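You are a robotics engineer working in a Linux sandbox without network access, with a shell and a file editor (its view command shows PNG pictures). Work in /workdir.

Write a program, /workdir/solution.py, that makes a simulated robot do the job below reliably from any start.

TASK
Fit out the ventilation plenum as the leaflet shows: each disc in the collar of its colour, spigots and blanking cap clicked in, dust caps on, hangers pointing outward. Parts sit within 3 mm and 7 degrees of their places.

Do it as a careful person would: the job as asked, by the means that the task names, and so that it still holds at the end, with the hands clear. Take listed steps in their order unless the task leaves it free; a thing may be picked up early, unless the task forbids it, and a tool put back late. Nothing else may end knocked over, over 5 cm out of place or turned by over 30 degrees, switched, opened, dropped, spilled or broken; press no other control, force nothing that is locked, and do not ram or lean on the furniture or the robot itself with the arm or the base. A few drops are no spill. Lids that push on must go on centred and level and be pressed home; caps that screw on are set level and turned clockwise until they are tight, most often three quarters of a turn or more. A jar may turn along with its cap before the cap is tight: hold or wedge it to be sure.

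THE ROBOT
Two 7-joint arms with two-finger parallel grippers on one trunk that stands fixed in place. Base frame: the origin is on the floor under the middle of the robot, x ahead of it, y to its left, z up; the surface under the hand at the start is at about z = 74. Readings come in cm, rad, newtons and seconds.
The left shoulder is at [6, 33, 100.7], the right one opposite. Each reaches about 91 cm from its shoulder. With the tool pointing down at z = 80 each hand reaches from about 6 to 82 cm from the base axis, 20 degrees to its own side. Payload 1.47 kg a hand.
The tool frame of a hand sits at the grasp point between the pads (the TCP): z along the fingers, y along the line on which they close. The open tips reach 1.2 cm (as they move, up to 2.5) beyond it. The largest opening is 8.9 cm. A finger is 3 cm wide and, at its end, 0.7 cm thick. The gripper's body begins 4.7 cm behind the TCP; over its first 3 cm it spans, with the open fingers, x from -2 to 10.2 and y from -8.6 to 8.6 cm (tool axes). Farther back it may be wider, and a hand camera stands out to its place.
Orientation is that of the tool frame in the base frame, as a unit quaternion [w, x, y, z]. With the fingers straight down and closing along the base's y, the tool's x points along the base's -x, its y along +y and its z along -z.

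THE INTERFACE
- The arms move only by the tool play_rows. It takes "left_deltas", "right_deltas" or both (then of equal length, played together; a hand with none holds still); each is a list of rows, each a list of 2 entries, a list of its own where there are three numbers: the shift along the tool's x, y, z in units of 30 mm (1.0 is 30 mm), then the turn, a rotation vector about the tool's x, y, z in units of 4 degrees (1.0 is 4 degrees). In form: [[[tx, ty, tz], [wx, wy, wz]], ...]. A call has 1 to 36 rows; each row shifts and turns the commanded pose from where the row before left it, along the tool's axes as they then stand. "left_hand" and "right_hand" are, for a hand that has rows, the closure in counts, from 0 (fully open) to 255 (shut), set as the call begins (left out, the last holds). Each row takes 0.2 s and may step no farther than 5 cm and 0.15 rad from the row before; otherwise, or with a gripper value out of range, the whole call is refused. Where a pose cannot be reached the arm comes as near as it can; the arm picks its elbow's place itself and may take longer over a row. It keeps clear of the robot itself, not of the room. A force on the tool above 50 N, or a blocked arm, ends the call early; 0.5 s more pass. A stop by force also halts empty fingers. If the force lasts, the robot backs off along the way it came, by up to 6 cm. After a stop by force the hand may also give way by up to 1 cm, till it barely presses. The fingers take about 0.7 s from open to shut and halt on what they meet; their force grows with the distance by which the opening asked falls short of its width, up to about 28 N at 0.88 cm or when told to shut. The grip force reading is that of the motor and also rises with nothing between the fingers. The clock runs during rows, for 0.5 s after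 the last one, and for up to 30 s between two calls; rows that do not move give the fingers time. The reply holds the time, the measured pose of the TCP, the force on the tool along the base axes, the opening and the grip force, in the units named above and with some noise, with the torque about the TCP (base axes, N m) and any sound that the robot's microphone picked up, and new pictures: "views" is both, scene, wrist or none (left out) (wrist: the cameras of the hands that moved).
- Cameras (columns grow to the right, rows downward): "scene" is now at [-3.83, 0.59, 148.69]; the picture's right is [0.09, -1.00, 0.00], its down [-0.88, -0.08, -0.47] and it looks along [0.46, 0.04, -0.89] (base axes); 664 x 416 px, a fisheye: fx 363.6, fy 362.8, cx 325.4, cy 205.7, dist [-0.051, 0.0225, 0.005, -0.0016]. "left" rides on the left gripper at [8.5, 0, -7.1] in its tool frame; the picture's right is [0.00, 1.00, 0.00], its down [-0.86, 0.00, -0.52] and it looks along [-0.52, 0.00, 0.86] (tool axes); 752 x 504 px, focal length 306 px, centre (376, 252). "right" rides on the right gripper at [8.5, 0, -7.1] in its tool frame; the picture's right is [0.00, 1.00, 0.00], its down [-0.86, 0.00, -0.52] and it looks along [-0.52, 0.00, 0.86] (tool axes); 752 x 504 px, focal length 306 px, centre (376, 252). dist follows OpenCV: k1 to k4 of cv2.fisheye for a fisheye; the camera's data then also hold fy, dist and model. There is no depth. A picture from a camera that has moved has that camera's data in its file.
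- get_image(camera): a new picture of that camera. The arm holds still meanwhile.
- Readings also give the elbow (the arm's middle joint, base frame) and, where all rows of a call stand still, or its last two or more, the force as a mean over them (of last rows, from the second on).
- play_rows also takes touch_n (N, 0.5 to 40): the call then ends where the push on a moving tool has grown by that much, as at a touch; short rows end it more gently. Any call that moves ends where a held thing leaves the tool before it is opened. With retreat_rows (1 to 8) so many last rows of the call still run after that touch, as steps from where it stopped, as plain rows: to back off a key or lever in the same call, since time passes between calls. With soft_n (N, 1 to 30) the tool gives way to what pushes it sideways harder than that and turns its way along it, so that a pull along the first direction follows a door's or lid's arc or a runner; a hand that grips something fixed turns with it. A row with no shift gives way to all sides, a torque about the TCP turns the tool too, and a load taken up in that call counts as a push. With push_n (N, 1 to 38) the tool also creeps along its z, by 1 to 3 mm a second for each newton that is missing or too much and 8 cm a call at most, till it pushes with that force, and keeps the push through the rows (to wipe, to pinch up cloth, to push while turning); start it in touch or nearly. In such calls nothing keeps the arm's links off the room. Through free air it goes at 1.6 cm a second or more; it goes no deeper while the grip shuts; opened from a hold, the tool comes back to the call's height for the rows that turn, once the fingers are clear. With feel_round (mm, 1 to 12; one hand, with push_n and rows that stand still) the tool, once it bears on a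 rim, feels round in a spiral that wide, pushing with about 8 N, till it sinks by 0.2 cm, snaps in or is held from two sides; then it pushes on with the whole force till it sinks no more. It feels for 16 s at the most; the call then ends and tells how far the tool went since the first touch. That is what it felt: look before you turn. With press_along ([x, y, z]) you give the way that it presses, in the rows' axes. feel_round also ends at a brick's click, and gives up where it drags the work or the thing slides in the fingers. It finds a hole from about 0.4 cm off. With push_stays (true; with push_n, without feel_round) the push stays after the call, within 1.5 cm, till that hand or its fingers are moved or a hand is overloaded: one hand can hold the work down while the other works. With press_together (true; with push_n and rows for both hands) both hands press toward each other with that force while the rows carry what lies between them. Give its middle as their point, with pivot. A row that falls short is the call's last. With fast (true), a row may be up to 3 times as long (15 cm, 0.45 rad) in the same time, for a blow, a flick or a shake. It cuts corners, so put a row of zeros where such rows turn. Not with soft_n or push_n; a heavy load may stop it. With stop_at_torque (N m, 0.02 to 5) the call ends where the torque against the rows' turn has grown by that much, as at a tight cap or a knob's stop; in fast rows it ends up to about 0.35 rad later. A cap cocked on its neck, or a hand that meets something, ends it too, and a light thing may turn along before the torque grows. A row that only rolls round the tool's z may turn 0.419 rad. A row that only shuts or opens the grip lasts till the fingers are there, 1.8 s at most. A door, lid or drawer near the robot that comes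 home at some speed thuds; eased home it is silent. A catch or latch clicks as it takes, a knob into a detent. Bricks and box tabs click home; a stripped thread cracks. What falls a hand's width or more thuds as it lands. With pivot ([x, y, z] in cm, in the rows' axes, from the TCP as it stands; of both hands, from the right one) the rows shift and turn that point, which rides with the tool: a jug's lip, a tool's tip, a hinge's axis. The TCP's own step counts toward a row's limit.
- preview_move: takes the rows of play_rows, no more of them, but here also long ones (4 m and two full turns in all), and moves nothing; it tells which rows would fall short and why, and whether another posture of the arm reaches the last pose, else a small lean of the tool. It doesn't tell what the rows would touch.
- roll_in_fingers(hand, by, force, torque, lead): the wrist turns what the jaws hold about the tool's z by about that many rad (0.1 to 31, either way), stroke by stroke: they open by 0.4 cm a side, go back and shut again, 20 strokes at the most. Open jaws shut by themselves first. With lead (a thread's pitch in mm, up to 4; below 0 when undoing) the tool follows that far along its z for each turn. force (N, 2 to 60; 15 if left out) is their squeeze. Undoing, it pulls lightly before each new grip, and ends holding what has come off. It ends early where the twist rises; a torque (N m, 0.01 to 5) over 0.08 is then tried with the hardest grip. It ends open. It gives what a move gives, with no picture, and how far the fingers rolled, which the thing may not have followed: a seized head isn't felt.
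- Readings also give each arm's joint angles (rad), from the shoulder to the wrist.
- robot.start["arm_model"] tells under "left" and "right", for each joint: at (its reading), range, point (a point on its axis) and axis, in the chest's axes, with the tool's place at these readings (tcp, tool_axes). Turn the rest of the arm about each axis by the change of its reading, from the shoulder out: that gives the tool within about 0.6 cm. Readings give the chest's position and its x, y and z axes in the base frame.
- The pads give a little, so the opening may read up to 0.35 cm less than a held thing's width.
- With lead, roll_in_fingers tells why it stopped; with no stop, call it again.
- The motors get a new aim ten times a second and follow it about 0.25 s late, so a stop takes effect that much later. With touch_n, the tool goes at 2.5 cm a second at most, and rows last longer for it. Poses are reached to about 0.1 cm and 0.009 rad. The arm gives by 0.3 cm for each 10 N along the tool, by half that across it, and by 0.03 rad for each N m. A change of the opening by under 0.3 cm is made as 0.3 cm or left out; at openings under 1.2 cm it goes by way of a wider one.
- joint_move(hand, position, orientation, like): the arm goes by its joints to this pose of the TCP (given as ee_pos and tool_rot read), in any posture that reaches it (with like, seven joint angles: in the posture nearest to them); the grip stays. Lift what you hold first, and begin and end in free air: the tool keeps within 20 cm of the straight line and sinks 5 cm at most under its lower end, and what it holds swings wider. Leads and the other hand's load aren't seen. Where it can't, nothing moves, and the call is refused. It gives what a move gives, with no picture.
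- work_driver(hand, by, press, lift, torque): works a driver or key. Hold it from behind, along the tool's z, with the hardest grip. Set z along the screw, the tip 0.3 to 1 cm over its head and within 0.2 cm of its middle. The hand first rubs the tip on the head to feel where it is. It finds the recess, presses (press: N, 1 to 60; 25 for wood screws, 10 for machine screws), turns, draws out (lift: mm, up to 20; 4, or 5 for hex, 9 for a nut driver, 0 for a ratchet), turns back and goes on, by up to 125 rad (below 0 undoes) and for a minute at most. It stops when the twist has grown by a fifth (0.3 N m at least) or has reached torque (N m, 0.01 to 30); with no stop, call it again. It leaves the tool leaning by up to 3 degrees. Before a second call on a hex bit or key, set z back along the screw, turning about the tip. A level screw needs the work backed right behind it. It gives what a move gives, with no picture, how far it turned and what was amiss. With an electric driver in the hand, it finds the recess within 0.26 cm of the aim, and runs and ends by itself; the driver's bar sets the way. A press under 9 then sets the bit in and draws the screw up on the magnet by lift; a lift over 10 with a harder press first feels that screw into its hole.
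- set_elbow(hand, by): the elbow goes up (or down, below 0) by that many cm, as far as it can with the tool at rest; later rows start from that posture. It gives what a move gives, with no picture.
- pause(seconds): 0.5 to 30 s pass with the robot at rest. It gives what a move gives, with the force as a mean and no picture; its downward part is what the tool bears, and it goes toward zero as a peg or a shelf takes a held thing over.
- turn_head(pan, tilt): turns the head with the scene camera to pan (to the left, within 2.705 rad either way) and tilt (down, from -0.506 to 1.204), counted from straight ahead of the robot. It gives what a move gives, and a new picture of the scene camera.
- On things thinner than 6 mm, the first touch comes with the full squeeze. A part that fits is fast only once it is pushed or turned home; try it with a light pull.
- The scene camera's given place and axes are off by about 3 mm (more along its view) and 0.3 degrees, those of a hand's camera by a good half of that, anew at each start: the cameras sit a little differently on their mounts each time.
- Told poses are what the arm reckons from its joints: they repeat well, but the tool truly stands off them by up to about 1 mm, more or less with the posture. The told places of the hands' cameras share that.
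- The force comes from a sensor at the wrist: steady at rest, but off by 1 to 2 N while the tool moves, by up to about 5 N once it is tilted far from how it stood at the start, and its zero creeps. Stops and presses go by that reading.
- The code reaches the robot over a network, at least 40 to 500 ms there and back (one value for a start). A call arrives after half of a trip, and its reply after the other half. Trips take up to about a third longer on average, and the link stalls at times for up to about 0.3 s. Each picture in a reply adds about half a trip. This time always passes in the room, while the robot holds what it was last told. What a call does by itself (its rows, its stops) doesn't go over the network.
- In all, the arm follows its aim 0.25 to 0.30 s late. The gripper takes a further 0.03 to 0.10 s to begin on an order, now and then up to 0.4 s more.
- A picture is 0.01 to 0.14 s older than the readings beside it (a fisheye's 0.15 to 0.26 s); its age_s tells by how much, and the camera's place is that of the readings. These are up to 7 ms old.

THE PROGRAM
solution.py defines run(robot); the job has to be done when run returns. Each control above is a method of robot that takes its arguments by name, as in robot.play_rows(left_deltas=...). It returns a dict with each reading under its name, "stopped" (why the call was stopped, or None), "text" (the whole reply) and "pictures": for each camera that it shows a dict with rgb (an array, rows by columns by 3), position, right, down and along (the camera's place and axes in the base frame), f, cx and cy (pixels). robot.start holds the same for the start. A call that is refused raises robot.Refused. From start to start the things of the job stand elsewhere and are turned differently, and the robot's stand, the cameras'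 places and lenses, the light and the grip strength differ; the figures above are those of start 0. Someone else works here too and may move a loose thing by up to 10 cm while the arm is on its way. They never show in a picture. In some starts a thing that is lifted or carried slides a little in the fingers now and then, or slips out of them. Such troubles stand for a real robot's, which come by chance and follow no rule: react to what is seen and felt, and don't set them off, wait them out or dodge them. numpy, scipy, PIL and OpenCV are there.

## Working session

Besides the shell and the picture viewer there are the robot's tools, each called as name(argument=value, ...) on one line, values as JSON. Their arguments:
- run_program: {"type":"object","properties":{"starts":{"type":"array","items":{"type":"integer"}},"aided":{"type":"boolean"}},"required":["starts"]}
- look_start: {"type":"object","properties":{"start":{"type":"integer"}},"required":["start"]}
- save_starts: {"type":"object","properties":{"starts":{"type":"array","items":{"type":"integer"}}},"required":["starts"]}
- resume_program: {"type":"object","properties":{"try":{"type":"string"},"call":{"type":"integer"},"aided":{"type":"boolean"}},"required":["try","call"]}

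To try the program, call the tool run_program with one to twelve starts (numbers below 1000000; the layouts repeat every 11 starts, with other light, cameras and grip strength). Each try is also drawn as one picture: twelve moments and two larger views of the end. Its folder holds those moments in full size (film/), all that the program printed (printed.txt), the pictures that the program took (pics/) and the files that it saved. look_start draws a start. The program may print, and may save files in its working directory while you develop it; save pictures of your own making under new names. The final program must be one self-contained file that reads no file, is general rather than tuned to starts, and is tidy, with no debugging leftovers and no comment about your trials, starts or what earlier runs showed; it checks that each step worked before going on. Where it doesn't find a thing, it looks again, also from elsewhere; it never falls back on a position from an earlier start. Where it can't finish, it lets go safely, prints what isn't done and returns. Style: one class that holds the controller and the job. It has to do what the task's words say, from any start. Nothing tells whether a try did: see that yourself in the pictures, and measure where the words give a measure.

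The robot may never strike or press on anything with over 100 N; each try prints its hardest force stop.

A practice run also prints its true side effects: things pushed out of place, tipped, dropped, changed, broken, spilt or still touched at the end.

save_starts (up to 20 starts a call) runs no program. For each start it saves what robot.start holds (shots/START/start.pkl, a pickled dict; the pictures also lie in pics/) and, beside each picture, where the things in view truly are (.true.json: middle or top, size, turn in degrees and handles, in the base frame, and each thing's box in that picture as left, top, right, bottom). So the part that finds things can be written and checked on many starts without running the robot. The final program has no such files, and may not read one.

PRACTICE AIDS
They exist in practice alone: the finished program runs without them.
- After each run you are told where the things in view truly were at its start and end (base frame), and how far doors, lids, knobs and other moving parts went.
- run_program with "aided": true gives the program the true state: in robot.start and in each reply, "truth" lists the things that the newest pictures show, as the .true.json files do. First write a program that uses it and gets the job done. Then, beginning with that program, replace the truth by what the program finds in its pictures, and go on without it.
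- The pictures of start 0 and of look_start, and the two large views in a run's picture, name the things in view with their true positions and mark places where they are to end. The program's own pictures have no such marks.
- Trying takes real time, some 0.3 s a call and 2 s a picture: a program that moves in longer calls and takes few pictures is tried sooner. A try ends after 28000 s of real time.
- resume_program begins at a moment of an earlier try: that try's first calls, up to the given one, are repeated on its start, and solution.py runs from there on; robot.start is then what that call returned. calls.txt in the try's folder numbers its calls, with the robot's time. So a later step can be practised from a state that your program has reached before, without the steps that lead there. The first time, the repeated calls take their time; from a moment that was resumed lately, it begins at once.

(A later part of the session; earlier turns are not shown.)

run_program(starts=[0,1,2,3,4,5,6,7,8,9,10], aided=true)

```text
start 0: the program ran to its end; ended at 75 s after 49 calls; force stops 0; side effects: none; picture: runs/005_start0/film.png
truly, at the start (base frame, cm): green restrictor disc middle [40.9, -5.2, 75.1], turned -78.0 degrees; red dust cap middle [31.7, -7.2, 75.6], turned 161.0 degrees; blue restrictor disc middle [23.7, 16.4, 75.1], turned 45.0 degrees; red dust cap middle [47.5, -29.0, 75.6], turned -21.0 degrees; yellow restrictor disc middle [57.7, 14.7, 75.1], turned -1.0 degrees; red dust cap middle [32.5, 50.8, 75.6], turned -40.0 degrees; purple restrictor disc middle [67.6, 52.6, 75.1], turned -26.0 degrees; red dust cap middle [47.8, 60.8, 75.6], turned -32.0 degrees; orange restrictor disc middle [58.0, -28.5, 75.1], turned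 143.0 degrees; red dust cap middle [28.1, 3.9, 75.6], turned 5.0 degrees; hanger bracket middle [66.6, -22.2, 74.2], turned -66.0 degrees; hanger bracket middle [58.6, 4.4, 74.2], turned 86.0 degrees; duct spigot middle [65.2, 41.2, 76.7], turned 56.0 degrees; black blanking cap middle [47.4, 46.0, 75.6], turned -10.0 degrees; duct spigot middle [59.0, 27.3, 76.7], turned 5.0 degrees; duct spigot middle [48.4, 35.0, 76.7], turned -93.0 degrees
truly, at the end (base frame, cm): green restrictor disc middle [40.9, -5.2, 75.1], turned -78.0 degrees; red dust cap middle [31.7, -7.2, 75.6], turned 161.0 degrees; blue restrictor disc middle [23.7, 16.4, 75.1], turned 45.0 degrees; red dust cap middle [47.5, -29.0, 75.6], turned -21.0 degrees; yellow restrictor disc middle [57.7, 14.7, 75.1], turned -1.0 degrees; red dust cap middle [32.5, 50.8, 75.6], turned -40.0 degrees; red dust cap middle [47.8, 60.8, 75.6], turned -32.0 degrees; orange restrictor disc middle [58.1, -28.5, 75.1], turned 143.0 degrees; red dust cap middle [28.1, 3.9, 75.6], turned 5.0 degrees; hanger bracket middle [66.6, -22.2, 74.2], turned -66.0 degrees; hanger bracket middle [58.6, 4.4, 74.2], turned 86.0 degrees; black blanking cap middle [47.4, 46.0, 75.6], turned -10.0 degrees; duct spigot middle [59.0, 27.3, 76.7], turned 5.0 degrees; duct spigot middle [48.4, 35.0, 76.7], turned -93.0 degrees; duct spigot middle [34.0, -20.3, 76.7], turned -18.0 degrees; duct spigot middle [36.6, -32.4, 76.7], turned -170.0 degrees
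 -0.29  0.35  2.11  0.1   1.31  0.46] t 36.8
right mv 6 [ 40. -12. 110.] err [-0.01  0.    0.05] 0.21 w 4.0 q [ 0.04 -0.29  0.43  1.93  0.12  1.48  1.23] t 39.1
right mv 8 [ 66.6 -22.2  92.3] err [0.02 0.01 0.03] 0.29 w 4.0 q [-0.03  0.55  0.27  1.44 -0.15  1.18  1.41] t 41.9
right go [ 66.6 -22.2  78.3] err [ 0.05 -0.12  0.09] 0.15 F [0.4, 0.1, 0.0] w 4.0 q [-0.    0.72  0.22  1.58 -0.19  0.86  1.44] t 43.4
STOP stopped in row 5 (right hand): the force on the tool changed by as much as was asked; the commanded pose now lies on the row's line, as far along as the tool got
right go [ 66.6 -22.2  76.3] err [0.   0.03 1.07] 0.19 F [0.1, -0.2, 0.4] w 4.0 q [ 0.    0.74  0.22  1.58 -0.19  0.85  1.44] t 45.1
right grip 90 5.73 0.1 46.2
right go [ 66.6 -22.2  95.3] err [-0.07  0.09  0.03] 0.16 F [0.1, -0.1, 0.5] w 5.73 q [ 0.01  0.52  0.23  1.38 -0.12  1.25  1.4 ] t 48.0
right mv 9 [ 58.  -28.5  86.2] err [ 0.06 -0.1   0.01] 0.28 w 3.63 q [-0.26  0.31  0.37  1.98 -0.15  0.87  0.19] t 50.7
left mv 9 [ 40.    -3.47 106.6 ] err [ 0.01 -0.    0.04] 0.36 w 8.88 q [-0.23 -0.35  0.67  2.32  1.41  1.1   1.29] t 50.7
right go [ 58.  -28.5  77.2] err [-0.05  0.02  0.02] 0.16 F [-0.1, 0.0, 0.4] w 3.63 q [-0.25  0.49  0.34  2.03 -0.26  0.66  0.26] t 52.9
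right grip 255 1.24 28.3 55.4
right go [ 58.  -28.5  95.2] err [-0.01 -0.04 -0.1 ] 0.11 F [0.3, -0.1, -0.3] w 1.24 q [-0.29  0.2   0.41  1.86 -0.09  1.1   0.15] t 57.5
right mv 12 [ 40. -12. 104.] err [ 0.03 -0.01  0.  ] 0.18 w 1.24 q [-0.08 -0.32  0.55  2.1   0.17  1.32 -1.17] t 60.6
right mv 12 [ 40. -12. 104.] err [ 0.04  0.02 -0.03] 0.2 w 1.24 q [-0.34 -0.39  0.76  2.1   0.27  1.34  0.32] t 64.4
right mv 6 [ 40. -12. 110.] err [0.02 0.03 0.12] 0.12 w 1.24 q [-0.52 -0.44  0.84  1.92  0.32  1.53  1.04] t 66.8
right mv 7 [ 58.  -28.5  92.2] err [ 0.15  0.03 -0.06] 0.26 w 1.24 q [-0.58  0.29  0.73  1.9  -0.22  1.04  0.24] t 69.2
right go [ 58.  -28.5  78.2] err [-0.04  0.    0.02] 0.23 F [0.2, 0.0, 0.4] w 1.24 q [-0.5   0.53  0.61  2.02 -0.46  0.73  0.39] t 70.8
STOP stopped in row 5 (right hand): the force on the tool changed by as much as was asked; the commanded pose now lies on the row's line, as far along as the tool got
right go [ 58.  -28.5  76.2] err [ 0.02 -0.04  0.98] 0.16 F [-0.1, 0.0, 0.5] w 1.24 q [-0.48  0.56  0.6   2.01 -0.47  0.71  0.4 ] t 72.5
right grip 150 3.61 0.0 73.6
right go [ 58.  -28.5  95.2] err [-0.05 -0.11  0.  ] 0.11 F [0.1, -0.5, -0.1] w 3.61 q [-0.58  0.24  0.73  1.86 -0.18  1.11  0.21] t 75.3

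start 1: the program ran to its end; ended at 88 s after 49 calls; force stops 0; side effects: none; picture: runs/005_start1/film.png
truly, at the start (base frame, cm): green restrictor disc middle [49.6, -57.4, 75.1], turned 175.0 degrees; red dust cap middle [42.2, -6.3, 75.6], turned 115.0 degrees; blue restrictor disc middle [60.6, 26.5, 75.1], turned 105.0 degrees; red dust cap middle [55.9, -38.4, 75.6], turned 49.0 degrees; yellow restrictor disc middle [77.2, 19.2, 75.1], turned 73.0 degrees; red dust cap middle [47.9, 15.4, 75.6], turned -153.0 degrees; purple restrictor disc middle [54.1, 41.0, 75.1], turned 68.0 degrees; red dust cap middle [68.5, 17.6, 75.6], turned 29.0 degrees; orange restrictor disc middle [73.0, -23.5, 75.1], turned 80.0 degrees; red dust cap middle [42.3, -34.7, 75.6], turned 123.0 degrees; hanger bracket middle [55.8, -28.6, 74.2], turned 169.0 degrees; duct spigot middle [73.9, 4.4, 76.7], turned -6.0 degrees; black blanking cap middle [66.1, 37.5, 75.6], turned -78.0 degrees; duct spigot middle [46.7, 27.5, 76.7], turned 36.0 degrees; duct spigot middle [42.1, 4.2, 76.7], turned 6.0 degrees; duct spigot middle [49.6, -48.6, 76.7], turned -140.0 degrees
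truly, at the end (base frame, cm): green restrictor disc middle [49.6, -57.4, 75.1], turned 175.0 degrees; red dust cap middle [42.2, -6.3, 75.6], turned 115.0 degrees; blue restrictor disc middle [60.6, 26.5, 75.1], turned 105.0 degrees; red dust cap middle [55.9, -38.4, 75.6], turned 49.0 degrees; yellow restrictor disc middle [77.2, 19.2, 75.1], turned 73.0 degrees; red dust cap middle [47.9, 15.4, 75.6], turned -153.0 degrees; purple restrictor disc middle [54.1, 41.0, 75.1], turned 68.0 degrees; red dust cap middle [68.5, 17.6, 75.6], turned 29.0 degrees; orange restrictor disc middle [73.0, -23.5, 75.1], turned 80.0 degrees; red dust cap middle [42.3, -34.7, 75.6], turned 123.0 degrees; hanger bracket middle [55.8, -28.6, 74.2], turned 169.0 degrees; duct spigot middle [73.9, 4.4, 76.7], turned -6.0 degrees; black blanking cap middle [66.0, 37.7, 75.6], turned -78.0 degrees; duct spigot middle [46.8, 27.5, 76.7], turned 35.0 degrees; duct spigot middle [42.1, 4.2, 76.7], turned 6.0 degrees; duct spigot middle [49.6, -48.6, 76.7], turned -140.0 degrees
 104.] err [ 0.01  0.12 -0.05] 0.0 w 5.49 q [ 0.55 -0.27  0.    2.11  0.    1.3   0.55] t 40.8
left mv 6 [ 40.  12. 110.] err [ 0.04 -0.06  0.01] 0.48 w 5.49 q [ 0.51 -0.25  0.04  1.92  0.01  1.48  1.33] t 43.7
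left mv 6 [46.7 27.5 94.2] err [-0.02 -0.05  0.  ] 0.49 w 5.49 q [ 0.42 -0.18 -0.28  2.3  -0.05  1.01  0.18] t 46.6
left go [46.7 27.5 80.2] err [ 0.    0.02 -0.12] 0.0 F [0.0, 0.0, -0.6] w 5.49 q [ 0.41  0.11 -0.27  2.46  0.06  0.58  0.09] t 48.5
STOP stopped in row 3 (left hand): the force on the tool changed by as much as was asked; the commanded pose now lies on the row's line, as far along as the tool got
left go [46.7 27.5 78.2] err [0.02 0.   1.38] 0.0 F [0.2, 0.1, -0.3] w 5.49 q [ 0.41  0.12 -0.27  2.46  0.07  0.56  0.08] t 50.1
left grip 0 8.87 0.1 51.7
left go [46.7 27.5 97.2] err [-0.06  0.01 -0.02] 0.11 F [0.2, 0.0, -0.4] w 8.87 q [ 0.4  -0.21 -0.25  2.24 -0.05  1.1   0.18] t 53.6
left mv 10 [66.1 37.5 86.8] err [ 0.03 -0.13 -0.03] 0.23 w 3.69 q [ 0.14  0.56 -0.26  1.59  0.16  1.02 -1.54] t 57.5
right mv 10 [ 40.     3.47 106.6 ] err [ 0.    0.13 -0.04] 0.35 w 8.87 q [ 0.25 -0.27  0.27  2.33  1.3   0.94  1.33] t 57.5
left go [66.1 37.5 77.8] err [0.06 0.02 0.14] 0.0 F [-0.1, 0.3, 2.5] w 3.69 q [ 0.11  0.69 -0.22  1.65  0.19  0.83 -1.56] t 60.2
left grip 255 0.81 27.1 62.5
left go [66.1 37.5 95.8] err [-0.04  0.09 -0.63] 0.58 F [0.2, -0.1, -0.6] w 0.81 q [ 0.1   0.48 -0.24  1.46  0.12  1.22 -1.51] t 65.9
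left mv 9 [ 40.  12. 104.] err [-0.04 -0.05 -0.05] 0.26 w 0.81 q [ 0.53 -0.26  0.02  2.1   0.01  1.31 -1.02] t 68.8
left mv 12 [ 40.  12. 104.] err [ 0.01 -0.04 -0.07] 0.43 w 0.81 q [ 0.34 -0.28  0.19  2.11  0.05  1.3   0.51] t 73.6
left mv 6 [ 40.  12. 110.] err [0.03 0.01 0.02] 0.42 w 0.81 q [ 0.24 -0.27  0.26  1.93  0.08  1.48  1.26] t 76.5
left mv 16 [66.1 37.5 92.8] err [-0.12  0.08  0.09] 0.25 w 0.81 q [-0.08  0.48  0.    1.51 -0.    1.15 -1.43] t 81.3
left go [66.1 37.5 78.8] err [ 0.05 -0.01  0.28] 0.34 F [-1.7, -1.2, 5.6] w 0.81 q [-0.08  0.65  0.01  1.65 -0.02  0.84 -1.42] t 83.1
STOP stopped in row 2 (left hand): the force on the tool changed by as much as was asked; the commanded pose now lies on the row's line, as far along as the tool got
left go [66.1 37.5 76.8] err [-0.01  0.02  2.28] 0.28 F [0.2, -0.1, 0.3] w 0.81 q [-0.08  0.65  0.01  1.65 -0.02  0.84 -1.42] t 84.5
left grip 150 3.69 0.1 86.1
left go [66.1 37.5 95.8] err [0.09 0.04 0.02] 0.3 F [-0.2, 0.0, -0.3] w 3.69 q [-0.09  0.47  0.03  1.44 -0.02  1.24 -1.42] t 88.2

start 2: the program ran to its end; ended at 40 s after 30 calls; force stops 0; side effects: none; picture: runs/005_start2/film.png
truly, at the start (base frame, cm): green restrictor disc middle [55.8, -41.5, 75.1], turned -120.0 degrees; red dust cap middle [44.5, -5.2, 75.6], turned -47.0 degrees; blue restrictor disc middle [64.3, 19.4, 75.1], turned -17.0 degrees; red dust cap middle [49.1, -32.2, 75.6], turned 14.0 degrees; yellow restrictor disc middle [69.5, 33.9, 75.1], turned 60.0 degrees; red dust cap middle [39.6, 24.0, 75.6], turned 45.0 degrees; purple restrictor disc middle [49.7, 19.8, 75.1], turned -103.0 degrees; red dust cap middle [73.1, 12.3, 75.6], turned -150.0 degrees; orange restrictor disc middle [74.8,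 -19.5, 75.1], turned 121.0 degrees; red dust cap middle [45.4, -44.7, 75.6], turned 84.0 degrees; hanger bracket middle [70.4, -10.8, 74.4], turned 91.0 degrees; hanger bracket middle [62.0, -19.2, 74.2], turned 42.0 degrees; duct spigot middle [75.0, 23.0, 76.7], turned -81.0 degrees; black blanking cap middle [80.1, 34.5, 75.6], turned -4.0 degrees; duct spigot middle [51.0, 39.6, 76.7], turned -157.0 degrees; duct spigot middle [41.6, 5.6, 76.7], turned 26.0 degrees
truly, at the end (base frame, cm): green restrictor disc middle [55.8, -41.5, 75.1], turned -120.0 degrees; red dust cap middle [44.5, -5.2, 75.6], turned -47.0 degrees; blue restrictor disc middle [64.3, 19.4, 75.1], turned -17.0 degrees; red dust cap middle [49.2, -32.2, 75.6], turned 14.0 degrees; yellow restrictor disc middle [69.5, 33.9, 75.1], turned 60.0 degrees; red dust cap middle [39.6, 24.0, 75.6], turned 45.0 degrees; purple restrictor disc middle [49.7, 19.8, 75.1], turned -103.0 degrees; orange restrictor disc middle [74.8, -19.5, 75.1], turned 121.0 degrees; red dust cap middle [45.4, -44.7, 75.6], turned 84.0 degrees; hanger bracket middle [62.0, -19.2, 74.2], turned 42.0 degrees; duct spigot middle [75.0, 23.0, 76.7], turned -81.0 degrees; duct spigot middle [51.0, 39.6, 76.7], turned -157.0 degrees; duct spigot middle [41.6, 5.6, 76.7], turned 26.0 degrees; duct spigot middle [52.7, -21.8, 76.7], turned 162.0 degrees; duct spigot middle [65.9, -40.8, 76.7], turned 100.0 degrees
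left jm [ 60.39  36.   105.53] err [-0.01  0.07 -0.03] 0.11 F [-0.1, 0.2, 0.0] q [-0.06 -0.14 -0.    2.16  0.06  0.59 -0.1 ] [-0.03 -0.14 -0.03  2.16  0.05  0.58 -0.1 ] t 3.7
right jm [ 60.39 -32.   105.53] err [ 0.02 -0.04 -0.03] 0.27 F [0.1, 0.0, 0.2] q [ 0.02 -0.15  0.    2.16 -0.02  0.58  0.03] [ 0.04 -0.15 -0.02  2.16 -0.03  0.59  0.04] t 7.3
left mv 4 [ 68.39   8.   105.53] err [0.   0.01 0.11] 0.41 w 8.87 q [ 0.25  0.32  0.22  1.57 -0.42  0.8   0.68] t 9.2
left mv 5 [ 48.39  42.   103.53] err [ 0.13  0.06 -0.34] 0.62 w 8.87 q [ 0.   -0.52 -0.24  2.54  0.03  0.58 -0.26] t 11.4
right mv 5 [ 68.39 -10.   105.53] err [0.   0.02 0.03] 0.34 w 8.87 q [ 0.25  0.28  0.17  1.63 -0.37  0.76  0.61] t 11.4
right mv 4 [ 48.39 -36.   103.53] err [-0.12  0.11  0.02] 0.48 w 8.87 q [ 0.07 -0.57 -0.14  2.57 -0.07  0.59 -0.02] t 13.3
right mv 20 [ 49.1 -32.2  86.8] err [-0.13 -0.05  0.05] 0.48 w 3.68 q [ 0.17  0.01 -0.15  2.33  0.    0.81 -0.23] t 18.2
left mv 20 [ 40.    -3.47 106.6 ] err [0.11 0.03 0.04] 0.26 w 8.87 q [ 0.35 -0.27  0.18  2.33  1.28  0.93  1.33] t 18.2
right go [ 49.1 -32.2  77.8] err [0.1  0.02 0.16] 0.26 F [-0.5, 0.0, 5.5] w 3.68 q [ 0.15  0.22 -0.13  2.38  0.06  0.54 -0.27] t 20.7
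right grip 255 0.81 27.9 22.3
right go [ 49.1 -32.2  95.8] err [-0.06  0.03 -0.36] 0.46 F [0.0, -0.4, -0.3] w 0.81 q [ 0.16 -0.11 -0.13  2.2  -0.02  1.06 -0.22] t 24.1
right mv 10 [ 40. -12. 104.] err [0.02 0.01 0.01] 0.23 w 0.81 q [ 0.48 -0.27  0.06  2.11  0.02  1.3  -1.03] t 26.8
right mv 12 [ 40. -12. 104.] err [ 0.06 -0.02  0.03] 0.16 w 0.81 q [ 0.29 -0.28  0.23  2.11  0.06  1.3   0.5 ] t 30.2
right mv 6 [ 40. -12. 110.] err [-0.05  0.    0.  ] 0.18 w 0.81 q [ 0.19 -0.28  0.31  1.93  0.09  1.48  1.26] t 32.2
right mv 8 [ 49.1 -32.2  92.8] err [ 0.03 -0.11  0.05] 0.16 w 0.81 q [ 0.1  -0.08 -0.08  2.25 -0.01  0.97 -0.22] t 34.6
right go [ 49.1 -32.2  78.8] err [ 0.    0.04 -0.01] 0.11 F [0.3, -0.3, 0.2] w 0.81 q [ 0.09  0.19 -0.07  2.39  0.03  0.56 -0.24] t 36.1
STOP stopped in row 4 (right hand): the force on the tool changed by as much as was asked; the commanded pose now lies on the row's line, as far along as the tool got
right go [ 49.1 -32.2  76.8] err [0.02 0.07 1.21] 0.0 F [-0.3, -0.2, 1.1] w 0.81 q [ 0.09  0.22 -0.07  2.39  0.03  0.53 -0.24] t 37.5
right grip 150 3.68 0.1 38.5
right go [ 49.1 -32.2  95.8] err [-0.07 -0.01  0.02] 0.0 F [0.0, 0.1, 0.3] w 3.68 q [ 0.09 -0.12 -0.07  2.2  -0.01  1.06 -0.22] t 40.2

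start 3: the program ran to its end; ended at 13 s after 11 calls; force stops 0; side effects: none; picture: runs/005_start3/film.png
truly, at the start (base frame, cm): green restrictor disc middle [79.4, -46.5, 75.1], turned -71.0 degrees; red dust cap middle [48.5, 8.9, 75.6], turned 57.0 degrees; blue restrictor disc middle [77.4, 16.7, 75.1], turned 99.0 degrees; red dust cap middle [70.8, -46.2, 75.6], turned -3.0 degrees; yellow restrictor disc middle [53.7, 37.2, 75.1], turned 54.0 degrees; red dust cap middle [47.2, 23.8, 75.6], turned 71.0 degrees; purple restrictor disc middle [74.4, 49.4, 75.1], turned -167.0 degrees; red dust cap middle [57.8, 24.6, 75.6], turned -176.0 degrees; orange restrictor disc middle [58.9, -23.2, 75.1], turned 147.0 degrees; red dust cap middle [50.4, -43.8, 75.6], turned -17.0 degrees; hanger bracket middle [76.5, -33.9, 74.5], turned -156.0 degrees; hanger bracket middle [71.6, -17.0, 74.2], turned -174.0 degrees; duct spigot middle [69.6, 26.4, 76.7], turned 129.0 degrees; black blanking cap middle [49.3, 49.9, 75.6], turned -43.0 degrees; duct spigot middle [60.9, 50.3, 76.7], turned 157.0 degrees; duct spigot middle [78.8, -5.6, 76.7], turned -107.0 degrees
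truly, at the end (base frame, cm): green restrictor disc middle [79.4, -46.5, 75.1], turned -71.0 degrees; red dust cap middle [48.5, 8.9, 75.6], turned 57.0 degrees; blue restrictor disc middle [77.4, 16.7, 75.1], turned 99.0 degrees; red dust cap middle [70.8, -46.2, 75.6], turned -3.0 degrees; yellow restrictor disc middle [53.7, 37.2, 75.1], turned 54.0 degrees; red dust cap middle [47.2, 23.8, 75.6], turned 71.0 degrees; purple restrictor disc middle [74.4, 49.4, 75.1], turned -167.0 degrees; red dust cap middle [57.8, 24.6, 75.6], turned -176.0 degrees; orange restrictor disc middle [58.9, -23.2, 75.1], turned 147.0 degrees; red dust cap middle [50.4, -43.8, 75.6], turned -17.0 degrees; hanger bracket middle [76.5, -33.9, 74.5], turned -156.0 degrees; hanger bracket middle [71.6, -17.0, 74.2], turned -174.0 degrees; duct spigot middle [69.6, 26.4, 76.7], turned 129.0 degrees; black blanking cap middle [49.3, 49.9, 75.6], turned -43.0 degrees; duct spigot middle [60.9, 50.3, 76.7], turned 157.0 degrees; duct spigot middle [78.8, -5.6, 76.7], turned -107.0 degrees
left jm [ 65.39  34.   105.53] err [-0.02  0.04  0.03] 0.39 F [-0.4, -0.1, 0.2] q [-0.02  0.02 -0.    1.98  0.02  0.6  -0.03] [ 0.22  0.02 -0.24  1.98  0.02  0.6  -0.03] t 3.7
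right jm [ 65.39 -34.   105.53] err [ 0.02 -0.03  0.02] 0.21 F [-0.1, 0.1, 0.2] q [-0.02  0.02 -0.    1.98  0.02  0.6  -0.03] [ 0.15  0.02 -0.17  1.98  0.02  0.6  -0.04] t 7.2
left mv 4 [ 73.39   6.   105.53] err [-0.05 -0.04  0.09] 0.25 w 8.88 q [ 0.51  0.52 -0.1   1.28 -0.23  0.85  0.54] t 8.8
left mv 5 [ 53.39  40.   103.53] err [ 0.28  0.   -0.01] 0.46 w 8.88 q [ 0.27 -0.37 -0.41  2.4  -0.12  0.55 -0.09] t 11.4
right mv 5 [ 73.39 -12.   105.53] err [ 0.13 -0.22  0.08] 0.29 w 8.88 q [ 0.39  0.43 -0.06  1.42 -0.21  0.79  0.45] t 11.4
right mv 4 [ 53.39 -38.   103.53] err [-0.01 -0.1  -0.11] 0.22 w 8.88 q [ 0.2  -0.38 -0.31  2.42 -0.1   0.54 -0.05] t 13.2

start 4: the program ran to its end; ended at 18 s after 11 calls; force stops 0; side effects: none; picture: runs/005_start4/film.png
truly, at the start (base frame, cm): green restrictor disc middle [32.7, -8.5, 75.1], turned -67.0 degrees; red dust cap middle [29.8, 6.6, 75.6], turned -136.0 degrees; blue restrictor disc middle [63.8, 20.3, 75.1], turned -116.0 degrees; red dust cap middle [44.4, -16.5, 75.6], turned 161.0 degrees; yellow restrictor disc middle [55.9, 29.4, 75.1], turned -88.0 degrees; red dust cap middle [41.3, 29.3, 75.6], turned -105.0 degrees; purple restrictor disc middle [71.1, 39.8, 75.1], turned -153.0 degrees; red dust cap middle [49.3, 48.9, 75.6], turned -20.0 degrees; orange restrictor disc middle [64.6, 11.3, 75.1], turned -164.0 degrees; red dust cap middle [35.3, -33.1, 75.6], turned -5.0 degrees; hanger bracket middle [67.1, -27.6, 74.2], turned 127.0 degrees; hanger bracket middle [36.1, -22.7, 74.2], turned 80.0 degrees; duct spigot middle [44.9, 39.2, 76.7], turned 47.0 degrees; black blanking cap middle [35.5, 57.3, 75.6], turned -95.0 degrees; duct spigot middle [34.5, 44.0,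 76.7], turned 179.0 degrees; duct spigot middle [31.5, 17.8, 76.7], turned 50.0 degrees
truly, at the end (base frame, cm): green restrictor disc middle [32.7, -8.5, 75.1], turned -67.0 degrees; red dust cap middle [29.8, 6.6, 75.6], turned -136.0 degrees; blue restrictor disc middle [63.8, 20.3, 75.1], turned -116.0 degrees; red dust cap middle [44.4, -16.5, 75.6], turned 161.0 degrees; yellow restrictor disc middle [55.9, 29.4, 75.1], turned -88.0 degrees; red dust cap middle [41.3, 29.3, 75.6], turned -105.0 degrees; purple restrictor disc middle [71.1, 39.8, 75.1], turned -153.0 degrees; red dust cap middle [49.3, 48.9, 75.6], turned -20.0 degrees; orange restrictor disc middle [64.6, 11.3, 75.1], turned -164.0 degrees; red dust cap middle [35.3, -33.1, 75.6], turned -5.0 degrees; hanger bracket middle [67.1, -27.6, 74.2], turned 127.0 degrees; hanger bracket middle [36.1, -22.7, 74.2], turned 80.0 degrees; duct spigot middle [44.9, 39.2, 76.7], turned 47.0 degrees; black blanking cap middle [35.5, 57.3, 75.6], turned -95.0 degrees; duct spigot middle [34.5, 44.0, 76.7], turned 179.0 degrees; duct spigot middle [31.5, 17.8, 76.7], turned 50.0 degrees
left jm [ 48.39  42.   105.53] err [ 0.02  0.01 -0.01] 0.25 F [0.1, 0.1, 0.5] q [-0.22 -0.53 -0.03  2.48  0.18  0.67 -0.36] [-0.21 -0.53 -0.04  2.49  0.18  0.66 -0.36] t 3.4
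right jm [ 48.39 -26.   105.53] err [ 0.   -0.02 -0.02] 0.28 F [-0.4, -0.1, 0.2] q [ 0.17 -0.55  0.03  2.5  -0.14  0.66  0.28] [ 0.16 -0.55  0.03  2.5  -0.14  0.66  0.28] t 8.1
left mv 4 [ 56.39  14.   105.53] err [-0.07 -0.11 -0.01] 0.29 w 8.89 q [-0.26 -0.18  0.64  2.14 -0.17  0.65  0.52] t 11.2
left mv 5 [ 36.39  48.   103.53] err [ 0.14  0.16 -0.12] 0.47 w 8.89 q [-0.26 -0.9  -0.3   2.72  0.04  0.82 -0.55] t 13.9
right mv 5 [ 56.39  -4.   105.53] err [-0.04  0.03 -0.06] 0.18 w 8.89 q [ 0.16  0.03  0.46  1.93 -0.46  0.78  0.87] t 13.9
right mv 4 [ 36.39 -30.   103.53] err [ 0.06  0.08 -0.01] 0.55 w 8.89 q [ 0.21 -1.1  -0.05  2.83 -0.17  0.87  0.24] t 17.2

start 5: the program ran to its end; ended at 16 s after 11 calls; force stops 0; side effects: none; picture: runs/005_start5/film.png
truly, at the start (base frame, cm): green restrictor disc middle [57.1, -27.5, 75.1], turned -21.0 degrees; red dust cap middle [41.8, 17.5, 75.6], turned -3.0 degrees; blue restrictor disc middle [46.0, 44.2, 75.1], turned -35.0 degrees; red dust cap middle [56.1, -12.5, 75.6], turned -28.0 degrees; yellow restrictor disc middle [70.7, 30.1, 75.1], turned -123.0 degrees; red dust cap middle [44.8, 26.2, 75.6], turned 77.0 degrees; purple restrictor disc middle [69.6, 51.6, 75.1], turned -112.0 degrees; red dust cap middle [57.6, 30.8, 75.6], turned 166.0 degrees; orange restrictor disc middle [77.2, -13.5, 75.1], turned 125.0 degrees; red dust cap middle [47.2, -43.8, 75.6], turned 2.0 degrees; hanger bracket middle [66.3, -28.4, 74.5], turned -41.0 degrees; hanger bracket middle [47.6, -29.2, 74.2], turned -132.0 degrees; duct spigot middle [44.6, 58.7, 76.7], turned -150.0 degrees; black blanking cap middle [56.4, 39.9, 75.6], turned -30.0 degrees; duct spigot middle [59.3, 61.0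, 76.7], turned -2.0 degrees; duct spigot middle [74.2, 20.2, 76.7], turned 172.0 degrees
truly, at the end (base frame, cm): green restrictor disc middle [57.1, -27.5, 75.1], turned -21.0 degrees; red dust cap middle [41.8, 17.5, 75.6], turned -3.0 degrees; blue restrictor disc middle [46.0, 44.2, 75.1], turned -35.0 degrees; red dust cap middle [56.1, -12.5, 75.6], turned -28.0 degrees; yellow restrictor disc middle [70.7, 30.1, 75.1], turned -123.0 degrees; red dust cap middle [44.8, 26.2, 75.6], turned 77.0 degrees; purple restrictor disc middle [69.6, 51.6, 75.1], turned -112.0 degrees; red dust cap middle [57.6, 30.8, 75.6], turned 166.0 degrees; orange restrictor disc middle [77.2, -13.5, 75.1], turned 125.0 degrees; red dust cap middle [47.2, -43.8, 75.6], turned 2.0 degrees; hanger bracket middle [66.3, -28.4, 74.5], turned -41.0 degrees; hanger bracket middle [47.6, -29.2, 74.2], turned -132.0 degrees; duct spigot middle [44.6, 58.7, 76.7], turned -150.0 degrees; black blanking cap middle [56.4, 39.9, 75.6], turned -30.0 degrees; duct spigot middle [59.3, 61.0, 76.7], turned -2.0 degrees; duct spigot middle [74.2, 20.2, 76.7], turned 172.0 degrees
left jm [ 61.39  42.   105.53] err [-0.01  0.02  0.  ] 0.25 F [-0.3, 0.0, 0.0] q [-0.18 -0.09 -0.01  2.09  0.17  0.61 -0.3 ] [-0.11 -0.09 -0.07  2.1   0.16  0.6  -0.3 ] t 3.3
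right jm [ 61.39 -26.   105.53] err [ 0.   -0.01 -0.03] 0.11 F [0.1, 0.1, 0.2] q [ 0.14 -0.1   0.01  2.11 -0.13  0.6   0.23] [ 0.21 -0.1  -0.06  2.11 -0.14  0.6   0.24] t 7.3
left mv 4 [ 69.39  14.   105.53] err [ 0.09 -0.16 -0.05] 0.43 w 8.88 q [ 0.19  0.27  0.17  1.64 -0.33  0.74  0.52] t 9.9
left mv 5 [ 49.39  48.   103.53] err [-0.14  0.08 -0.2 ] 0.43 w 8.88 q [-0.1  -0.43 -0.28  2.45  0.15  0.6  -0.48] t 13.0
right mv 5 [ 69.39  -4.   105.53] err [ 0.11 -0.02  0.12] 0.26 w 8.88 q [ 0.39  0.42  0.14  1.42 -0.41  0.86  0.7 ] t 13.0
right mv 4 [ 49.39 -30.   103.53] err [ 0.03 -0.07 -0.1 ] 0.25 w 8.88 q [ 0.18 -0.52 -0.1   2.54 -0.17  0.58  0.2 ] t 15.7

start 6: the program ran to its end; ended at 14 s after 11 calls; force stops 0; side effects: none; picture: runs/005_start6/film.png
truly, at the start (base frame, cm): green restrictor disc middle [53.2, -27.4, 75.1], turned -81.0 degrees; red dust cap middle [66.0, 5.8, 75.6], turned 0.0 degrees; blue restrictor disc middle [60.0, 25.7, 75.1], turned -124.0 degrees; red dust cap middle [42.0, -23.4, 75.6], turned -178.0 degrees; yellow restrictor disc middle [72.4, 47.5, 75.1], turned -167.0 degrees; red dust cap middle [45.1, 24.3, 75.6], turned 114.0 degrees; purple restrictor disc middle [46.6, 36.3, 75.1], turned 20.0 degrees; red dust cap middle [59.5, 38.2, 75.6], turned 103.0 degrees; orange restrictor disc middle [38.0, -11.4, 75.1], turned 88.0 degrees; red dust cap middle [52.9, -35.7, 75.6], turned -60.0 degrees; hanger bracket middle [55.5, -14.7, 74.5], turned -1.0 degrees; hanger bracket middle [43.2, -18.4, 74.9], turned 94.0 degrees; duct spigot middle [68.7, 17.6, 76.7], turned -11.0 degrees; black blanking cap middle [42.0, 46.1, 75.6], turned 105.0 degrees; duct spigot middle [73.6, 29.9, 76.7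], turned -152.0 degrees; duct spigot middle [35.1, 1.3, 76.7], turned -60.0 degrees
truly, at the end (base frame, cm): green restrictor disc middle [53.2, -27.4, 75.1], turned -81.0 degrees; red dust cap middle [66.0, 5.8, 75.6], turned 0.0 degrees; blue restrictor disc middle [60.0, 25.7, 75.1], turned -124.0 degrees; red dust cap middle [42.0, -23.4, 75.6], turned -178.0 degrees; yellow restrictor disc middle [72.4, 47.5, 75.1], turned -167.0 degrees; red dust cap middle [45.1, 24.3, 75.6], turned 114.0 degrees; purple restrictor disc middle [46.6, 36.3, 75.1], turned 20.0 degrees; red dust cap middle [59.5, 38.2, 75.6], turned 103.0 degrees; orange restrictor disc middle [38.0, -11.4, 75.1], turned 88.0 degrees; red dust cap middle [52.9, -35.7, 75.6], turned -60.0 degrees; hanger bracket middle [55.5, -14.7, 74.5], turned -1.0 degrees; hanger bracket middle [43.2, -18.4, 74.9], turned 94.0 degrees; duct spigot middle [68.7, 17.6, 76.7], turned -11.0 degrees; black blanking cap middle [42.0, 46.1, 75.6], turned 105.0 degrees; duct spigot middle [73.6, 29.9, 76.7], turned -152.0 degrees; duct spigot middle [35.1, 1.3, 76.7], turned -60.0 degrees
left jm [ 52.39  40.   105.53] err [0.02 0.03 0.  ] 0.2 F [0.3, -0.4, -0.1] q [-0.15 -0.4  -0.02  2.39  0.14  0.62 -0.27] [-0.12 -0.4  -0.05  2.39  0.13  0.62 -0.26] t 3.3
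right jm [ 52.39 -28.   105.53] err [ 0.03  0.03 -0.05] 0.27 F [-0.1, -0.7, -0.6] q [ 0.11 -0.41  0.02  2.4  -0.1   0.62  0.19] [ 0.13 -0.41 -0.01  2.4  -0.12  0.62  0.21] t 7.1
left mv 4 [ 60.39  12.   105.53] err [ 0.01 -0.09 -0.07] 0.27 w 8.88 q [-0.08  0.01  0.51  1.96 -0.35  0.7   0.64] t 9.3
left mv 5 [ 40.39  46.   103.53] err [-0.09  0.07 -0.04] 0.16 w 8.88 q [-0.16 -0.8  -0.28  2.68  0.01  0.73 -0.41] t 11.4
right mv 5 [ 60.39  -6.   105.53] err [0.01 0.11 0.01] 0.4 w 8.88 q [ 0.2   0.11  0.35  1.85 -0.46  0.76  0.81] t 11.4
right mv 4 [ 40.39 -32.   103.53] err [ 0.1  -0.02  0.07] 0.52 w 8.88 q [ 0.14 -0.91 -0.09  2.76 -0.14  0.75  0.13] t 13.6

start 7: the program ran to its end; ended at 16 s after 11 calls; force stops 0; side effects: none; picture: runs/005_start7/film.png
truly, at the start (base frame, cm): green restrictor disc middle [63.1, -34.7, 75.1], turned -121.0 degrees; red dust cap middle [43.7, -29.6, 75.6], turned 92.0 degrees; blue restrictor disc middle [27.4, 25.9, 75.1], turned 13.0 degrees; red dust cap middle [26.6, -10.0, 75.6], turned 15.0 degrees; yellow restrictor disc middle [59.9, 16.0, 75.1], turned 18.0 degrees; red dust cap middle [27.8, -0.5, 75.6], turned 53.0 degrees; purple restrictor disc middle [39.3, 54.7, 75.1], turned -42.0 degrees; red dust cap middle [37.1, 34.8, 75.6], turned 39.0 degrees; orange restrictor disc middle [27.6, -19.7, 75.1], turned -23.0 degrees; red dust cap middle [30.7, -30.5, 75.6], turned -30.0 degrees; hanger bracket middle [36.9, -16.8, 74.2], turned 65.0 degrees; hanger bracket middle [58.1, 0.8, 74.2], turned 164.0 degrees; duct spigot middle [59.6, 32.4, 76.7], turned 179.0 degrees; black blanking cap middle [26.6, 51.0, 75.6], turned -46.0 degrees; duct spigot middle [51.7, 55.6, 76.7], turned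 -8.0 degrees; duct spigot middle [28.6, 10.4, 76.7], turned 32.0 degrees
truly, at the end (base frame, cm): green restrictor disc middle [63.1, -34.7, 75.1], turned -121.0 degrees; red dust cap middle [43.7, -29.6, 75.6], turned 92.0 degrees; blue restrictor disc middle [27.4, 25.9, 75.1], turned 13.0 degrees; red dust cap middle [26.6, -10.0, 75.6], turned 15.0 degrees; yellow restrictor disc middle [59.9, 16.0, 75.1], turned 18.0 degrees; red dust cap middle [27.8, -0.5, 75.6], turned 53.0 degrees; purple restrictor disc middle [39.3, 54.7, 75.1], turned -42.0 degrees; red dust cap middle [37.1, 34.8, 75.6], turned 39.0 degrees; orange restrictor disc middle [27.6, -19.7, 75.1], turned -23.0 degrees; red dust cap middle [30.7, -30.5, 75.6], turned -30.0 degrees; hanger bracket middle [36.9, -16.8, 74.2], turned 65.0 degrees; hanger bracket middle [58.1, 0.8, 74.2], turned 164.0 degrees; duct spigot middle [59.6, 32.4, 76.7], turned 179.0 degrees; black blanking cap middle [26.6, 51.0, 75.6], turned -46.0 degrees; duct spigot middle [51.7, 55.6, 76.7], turned -8.0 degrees; duct spigot middle [28.6, 10.4, 76.7], turned 32.0 degrees
left jm [ 44.39  40.   105.53] err [ 0.01 -0.01 -0.06] 0.16 F [-1.1, -0.3, 1.0] q [-0.19 -0.7  -0.03  2.6   0.14  0.72 -0.3 ] [-0.19 -0.7  -0.04  2.6   0.14  0.72 -0.3 ] t 3.5
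right jm [ 44.39 -28.   105.53] err [ 0.02 -0.04  0.  ] 0.11 F [-0.2, 0.0, 0.0] q [ 0.14 -0.72  0.02  2.61 -0.1   0.72  0.22] [ 0.14 -0.72  0.02  2.61 -0.11  0.72  0.22] t 7.3
left mv 4 [ 52.39  12.   105.53] err [-0.05  0.11  0.02] 0.11 w 8.87 q [-0.25 -0.31  0.69  2.23 -0.05  0.66  0.5 ] t 10.3
left mv 5 [ 32.39  46.   103.53] err [ 0.09 -0.03  0.18] 0.27 w 8.87 q [-0.28 -1.13 -0.3   2.8  -0.04  0.96 -0.46] t 13.1
right mv 5 [ 52.39  -6.   105.53] err [ 0.04 -0.08 -0.06] 0.16 w 8.87 q [ 0.07 -0.14  0.52  2.1  -0.35  0.74  0.82] t 13.1
right mv 4 [ 32.39 -32.   103.53] err [0.03 0.1  0.05] 0.59 w 8.87 q [ 0.16 -1.33 -0.06  2.9  -0.14  1.03  0.16] t 15.2

start 8: the program ran to its end; ended at 15 s after 11 calls; force stops 0; side effects: none; picture: runs/005_start8/film.png
truly, at the start (base frame, cm): green restrictor disc middle [58.0, -29.8, 75.1], turned 77.0 degrees; red dust cap middle [76.1, -11.3, 75.6], turned -130.0 degrees; blue restrictor disc middle [64.0, 37.2, 75.1], turned -131.0 degrees; red dust cap middle [43.6, -42.4, 75.6], turned -176.0 degrees; yellow restrictor disc middle [74.1, 39.1, 75.1], turned 50.0 degrees; red dust cap middle [41.4, 12.2, 75.6], turned 62.0 degrees; purple restrictor disc middle [50.8, 14.0, 75.1], turned -121.0 degrees; red dust cap middle [64.3, 25.8, 75.6], turned 179.0 degrees; orange restrictor disc middle [52.8, -55.8, 75.1], turned 113.0 degrees; red dust cap middle [63.9, -48.1, 75.6], turned -179.0 degrees; hanger bracket middle [73.4, 1.5, 74.2], turned -138.0 degrees; hanger bracket middle [48.8, -27.6, 74.2], turned 59.0 degrees; duct spigot middle [74.7, 12.6, 76.7], turned -144.0 degrees; black blanking cap middle [42.3, 45.4, 75.6], turned 134.0 degrees; duct spigot middle [57.0, 48.3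, 76.7], turned -51.0 degrees; duct spigot middle [62.8, 15.1, 76.7], turned -52.0 degrees
truly, at the end (base frame, cm): green restrictor disc middle [58.0, -29.8, 75.1], turned 77.0 degrees; red dust cap middle [76.1, -11.3, 75.6], turned -130.0 degrees; blue restrictor disc middle [64.0, 37.2, 75.1], turned -131.0 degrees; red dust cap middle [43.6, -42.4, 75.6], turned -176.0 degrees; yellow restrictor disc middle [74.1, 39.1, 75.1], turned 50.0 degrees; red dust cap middle [41.4, 12.2, 75.6], turned 62.0 degrees; purple restrictor disc middle [50.8, 14.0, 75.1], turned -121.0 degrees; red dust cap middle [64.3, 25.8, 75.6], turned 179.0 degrees; orange restrictor disc middle [52.8, -55.8, 75.1], turned 113.0 degrees; red dust cap middle [63.9, -48.1, 75.6], turned -179.0 degrees; hanger bracket middle [73.4, 1.5, 74.2], turned -138.0 degrees; hanger bracket middle [48.8, -27.6, 74.2], turned 59.0 degrees; duct spigot middle [74.7, 12.6, 76.7], turned -144.0 degrees; black blanking cap middle [42.3, 45.4, 75.6], turned 134.0 degrees; duct spigot middle [57.0, 48.3, 76.7], turned -51.0 degrees; duct spigot middle [62.8, 15.1, 76.7], turned -52.0 degrees
left jm [ 61.39  26.   105.53] err [-0.05 -0.01  0.  ] 0.16 F [0.2, 0.5, -0.1] q [ 0.14 -0.1   0.01  2.1  -0.13  0.6   0.23] [ 0.19 -0.1  -0.04  2.11 -0.14  0.6   0.24] t 4.0
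right jm [ 61.39 -42.   105.53] err [ 0.02 -0.08 -0.04] 0.11 F [0.3, 0.2, -0.1] q [-0.18 -0.09 -0.01  2.09  0.17  0.61 -0.3 ] [-0.14 -0.08 -0.05  2.09  0.16  0.61 -0.29] t 7.3
left mv 4 [ 69.39  -2.   105.53] err [-0.05  0.02  0.04] 0.35 w 8.88 q [ 0.5   0.55  0.12  1.22 -0.44  0.96  0.77] t 9.6
left mv 5 [ 49.39  32.   103.53] err [ 0.33 -0.06 -0.14] 0.26 w 8.88 q [ 0.21 -0.52 -0.18  2.54 -0.18  0.58  0.16] t 12.6
right mv 5 [ 69.39 -20.   105.53] err [ 0.1   0.02 -0.02] 0.38 w 8.88 q [ 0.09  0.21  0.15  1.73 -0.23  0.69  0.37] t 12.6
right mv 4 [ 49.39 -46.   103.53] err [-0.11 -0.11 -0.03] 0.26 w 8.88 q [-0.11 -0.45 -0.22  2.47  0.13  0.6  -0.43] t 15.0

start 9: the program ran to its end; ended at 17 s after 11 calls; force stops 0; side effects: none; picture: runs/005_start9/film.png
truly, at the start (base frame, cm): green restrictor disc middle [77.7, -27.1, 75.1], turned -142.0 degrees; red dust cap middle [41.0, 21.2, 75.6], turned 98.0 degrees; blue restrictor disc middle [53.8, 30.0, 75.1], turned -89.0 degrees; red dust cap middle [44.5, -23.0, 75.6], turned -149.0 degrees; yellow restrictor disc middle [60.2, 43.2, 75.1], turned 11.0 degrees; red dust cap middle [55.2, 62.3, 75.6], turned -139.0 degrees; purple restrictor disc middle [75.2, 49.6, 75.1], turned -38.0 degrees; red dust cap middle [66.3, 51.2, 75.6], turned 11.0 degrees; orange restrictor disc middle [41.6, -1.2, 75.1], turned -118.0 degrees; red dust cap middle [58.5, -26.9, 75.6], turned 65.0 degrees; hanger bracket middle [42.4, -12.9, 74.2], turned 55.0 degrees; hanger bracket middle [72.7, 7.9, 74.2], turned 104.0 degrees; duct spigot middle [73.3, 38.8, 76.7], turned -95.0 degrees; black blanking cap middle [45.3, 46.1, 75.6], turned -66.0 degrees; duct spigot middle [73.7, 19.4, 76.7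], turned 36.0 degrees; duct spigot middle [64.7, 30.0, 76.7], turned 69.0 degrees
truly, at the end (base frame, cm): green restrictor disc middle [77.7, -27.1, 75.1], turned -142.0 degrees; red dust cap middle [41.0, 21.2, 75.6], turned 98.0 degrees; blue restrictor disc middle [53.8, 30.0, 75.1], turned -89.0 degrees; red dust cap middle [44.5, -23.0, 75.6], turned -149.0 degrees; yellow restrictor disc middle [60.2, 43.2, 75.1], turned 11.0 degrees; red dust cap middle [55.2, 62.3, 75.6], turned -139.0 degrees; purple restrictor disc middle [75.2, 49.6, 75.1], turned -38.0 degrees; red dust cap middle [66.3, 51.2, 75.6], turned 11.0 degrees; orange restrictor disc middle [41.6, -1.2, 75.1], turned -118.0 degrees; red dust cap middle [58.5, -26.9, 75.6], turned 65.0 degrees; hanger bracket middle [42.4, -12.9, 74.2], turned 55.0 degrees; hanger bracket middle [72.7, 7.9, 74.2], turned 104.0 degrees; duct spigot middle [73.3, 38.8, 76.7], turned -95.0 degrees; black blanking cap middle [45.3, 46.1, 75.6], turned -66.0 degrees; duct spigot middle [73.7, 19.4, 76.7], turned 36.0 degrees; duct spigot middle [64.7, 30.0, 76.7], turned 69.0 degrees
left jm [ 59.39  43.   105.53] err [-0.05  0.01  0.02] 0.11 F [0.6, 0.3, -0.2] q [-0.2  -0.14 -0.01  2.15  0.19  0.61 -0.34] [-0.18 -0.14 -0.03  2.15  0.18  0.61 -0.34] t 3.2
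right jm [ 59.39 -25.   105.53] err [ 0.04 -0.02  0.02] 0.16 F [1.1, 0.2, 0.6] q [ 0.16 -0.16  0.01  2.17 -0.15  0.6   0.27] [ 0.17 -0.16  0.    2.17 -0.15  0.6   0.27] t 7.6
left mv 4 [ 67.39  15.   105.53] err [0.12 0.04 0.06] 0.44 w 8.87 q [ 0.08  0.2   0.27  1.74 -0.35  0.72  0.54] t 10.0
left mv 5 [ 47.39  49.   103.53] err [ 0.17  0.05 -0.23] 0.49 w 8.87 q [-0.12 -0.47 -0.3   2.48  0.16  0.62 -0.53] t 13.0
right mv 5 [ 67.39  -3.   105.53] err [ 0.   -0.05 -0.04] 0.11 w 8.87 q [ 0.38  0.37  0.18  1.5  -0.44  0.84  0.75] t 13.0
right mv 4 [ 47.39 -29.   103.53] err [-0.03  0.15 -0.04] 0.18 w 8.87 q [ 0.22 -0.59 -0.1   2.59 -0.21  0.62  0.27] t 16.2

start 10: the program ran to its end; ended at 18 s after 11 calls; force stops 0; side effects: none; picture: runs/005_start10/film.png
truly, at the start (base frame, cm): green restrictor disc middle [48.2, -32.5, 75.1], turned -134.0 degrees; red dust cap middle [58.3, -48.5, 75.6], turned -24.0 degrees; red dust cap middle [67.4, -45.0, 75.6], turned 105.0 degrees; yellow restrictor disc middle [55.8, 32.6, 75.1], turned -12.0 degrees; red dust cap middle [65.7, 50.3, 75.6], turned -131.0 degrees; purple restrictor disc middle [47.6, 22.7, 75.1], turned -85.0 degrees; red dust cap middle [75.8, 22.4, 75.6], turned 97.0 degrees; orange restrictor disc middle [48.8, -44.9, 75.1], turned -5.0 degrees; red dust cap middle [60.9, -31.7, 75.6], turned 60.0 degrees; hanger bracket middle [66.5, -22.6, 75.7], turned 2.0 degrees; hanger bracket middle [76.0, -30.2, 75.7], turned 173.0 degrees; duct spigot middle [64.7, 31.7, 76.7], turned 5.0 degrees; black blanking cap middle [81.9, 47.2, 75.6], turned -137.0 degrees; duct spigot middle [51.5, 43.3, 76.7], turned -113.0 degrees; duct spigot middle [56.9, 19.0, 76.7], turned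 126.0 degrees; duct spigot middle [48.3, -22.9, 76.7], turned 134.0 degrees
truly, at the end (base frame, cm): green restrictor disc middle [48.2, -32.5, 75.1], turned -134.0 degrees; red dust cap middle [58.3, -48.5, 75.6], turned -24.0 degrees; blue restrictor disc middle [78.0, -0.7, 75.1], turned 153.0 degrees; red dust cap middle [67.4, -45.0, 75.6], turned 105.0 degrees; yellow restrictor disc middle [55.8, 32.6, 75.1], turned -12.0 degrees; red dust cap middle [65.7, 50.3, 75.6], turned -131.0 degrees; purple restrictor disc middle [47.6, 22.7, 75.1], turned -85.0 degrees; red dust cap middle [75.8, 22.4, 75.6], turned 97.0 degrees; orange restrictor disc middle [48.8, -44.9, 75.1], turned -5.0 degrees; red dust cap middle [60.9, -31.7, 75.6], turned 60.0 degrees; hanger bracket middle [66.5, -22.6, 75.7], turned 2.0 degrees; hanger bracket middle [76.0, -30.2, 75.7], turned 173.0 degrees; duct spigot middle [64.7, 31.7, 76.7], turned 5.0 degrees; black blanking cap middle [81.9, 47.2, 75.6], turned -137.0 degrees; duct spigot middle [51.5, 43.3, 76.7], turned -113.0 degrees; duct spigot middle [56.9, 19.0, 76.7], turned 126.0 degrees
left jm [ 66.39  33.   105.53] err [ 0.04  0.04 -0.01] 0.27 F [-1.3, 0.7, -0.5] q [ 0.    0.05  0.    1.94 -0.    0.61 -0.  ] [ 0.25  0.06 -0.26  1.94  0.03  0.61 -0.02] t 3.9
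right jm [ 66.39 -35.   105.53] err [-0.01  0.01  0.  ] 0.11 F [0.3, 0.0, -1.2] q [-0.04  0.05  0.    1.94  0.03  0.61 -0.06] [ 0.18  0.05 -0.22  1.94  0.05  0.61 -0.07] t 7.9
left mv 4 [ 74.39   5.   105.53] err [0.06 0.09 0.11] 0.43 w 8.87 q [ 0.53  0.58 -0.14  1.18 -0.19  0.89  0.53] t 10.7
left mv 5 [ 54.39  39.   103.53] err [ 0.29 -0.2  -0.18] 0.26 w 8.87 q [ 0.31 -0.34 -0.43  2.38 -0.13  0.54 -0.04] t 13.9
right mv 5 [ 74.39 -13.   105.53] err [ 0.07 -0.26 -0.02] 0.2 w 8.87 q [ 0.41  0.45 -0.12  1.4  -0.15  0.78  0.4 ] t 13.9
right mv 4 [ 54.39 -39.   103.53] err [0.03 0.32 0.08] 0.18 w 8.87 q [ 0.23 -0.34 -0.35  2.38 -0.09  0.55 -0.06] t 17.5
```

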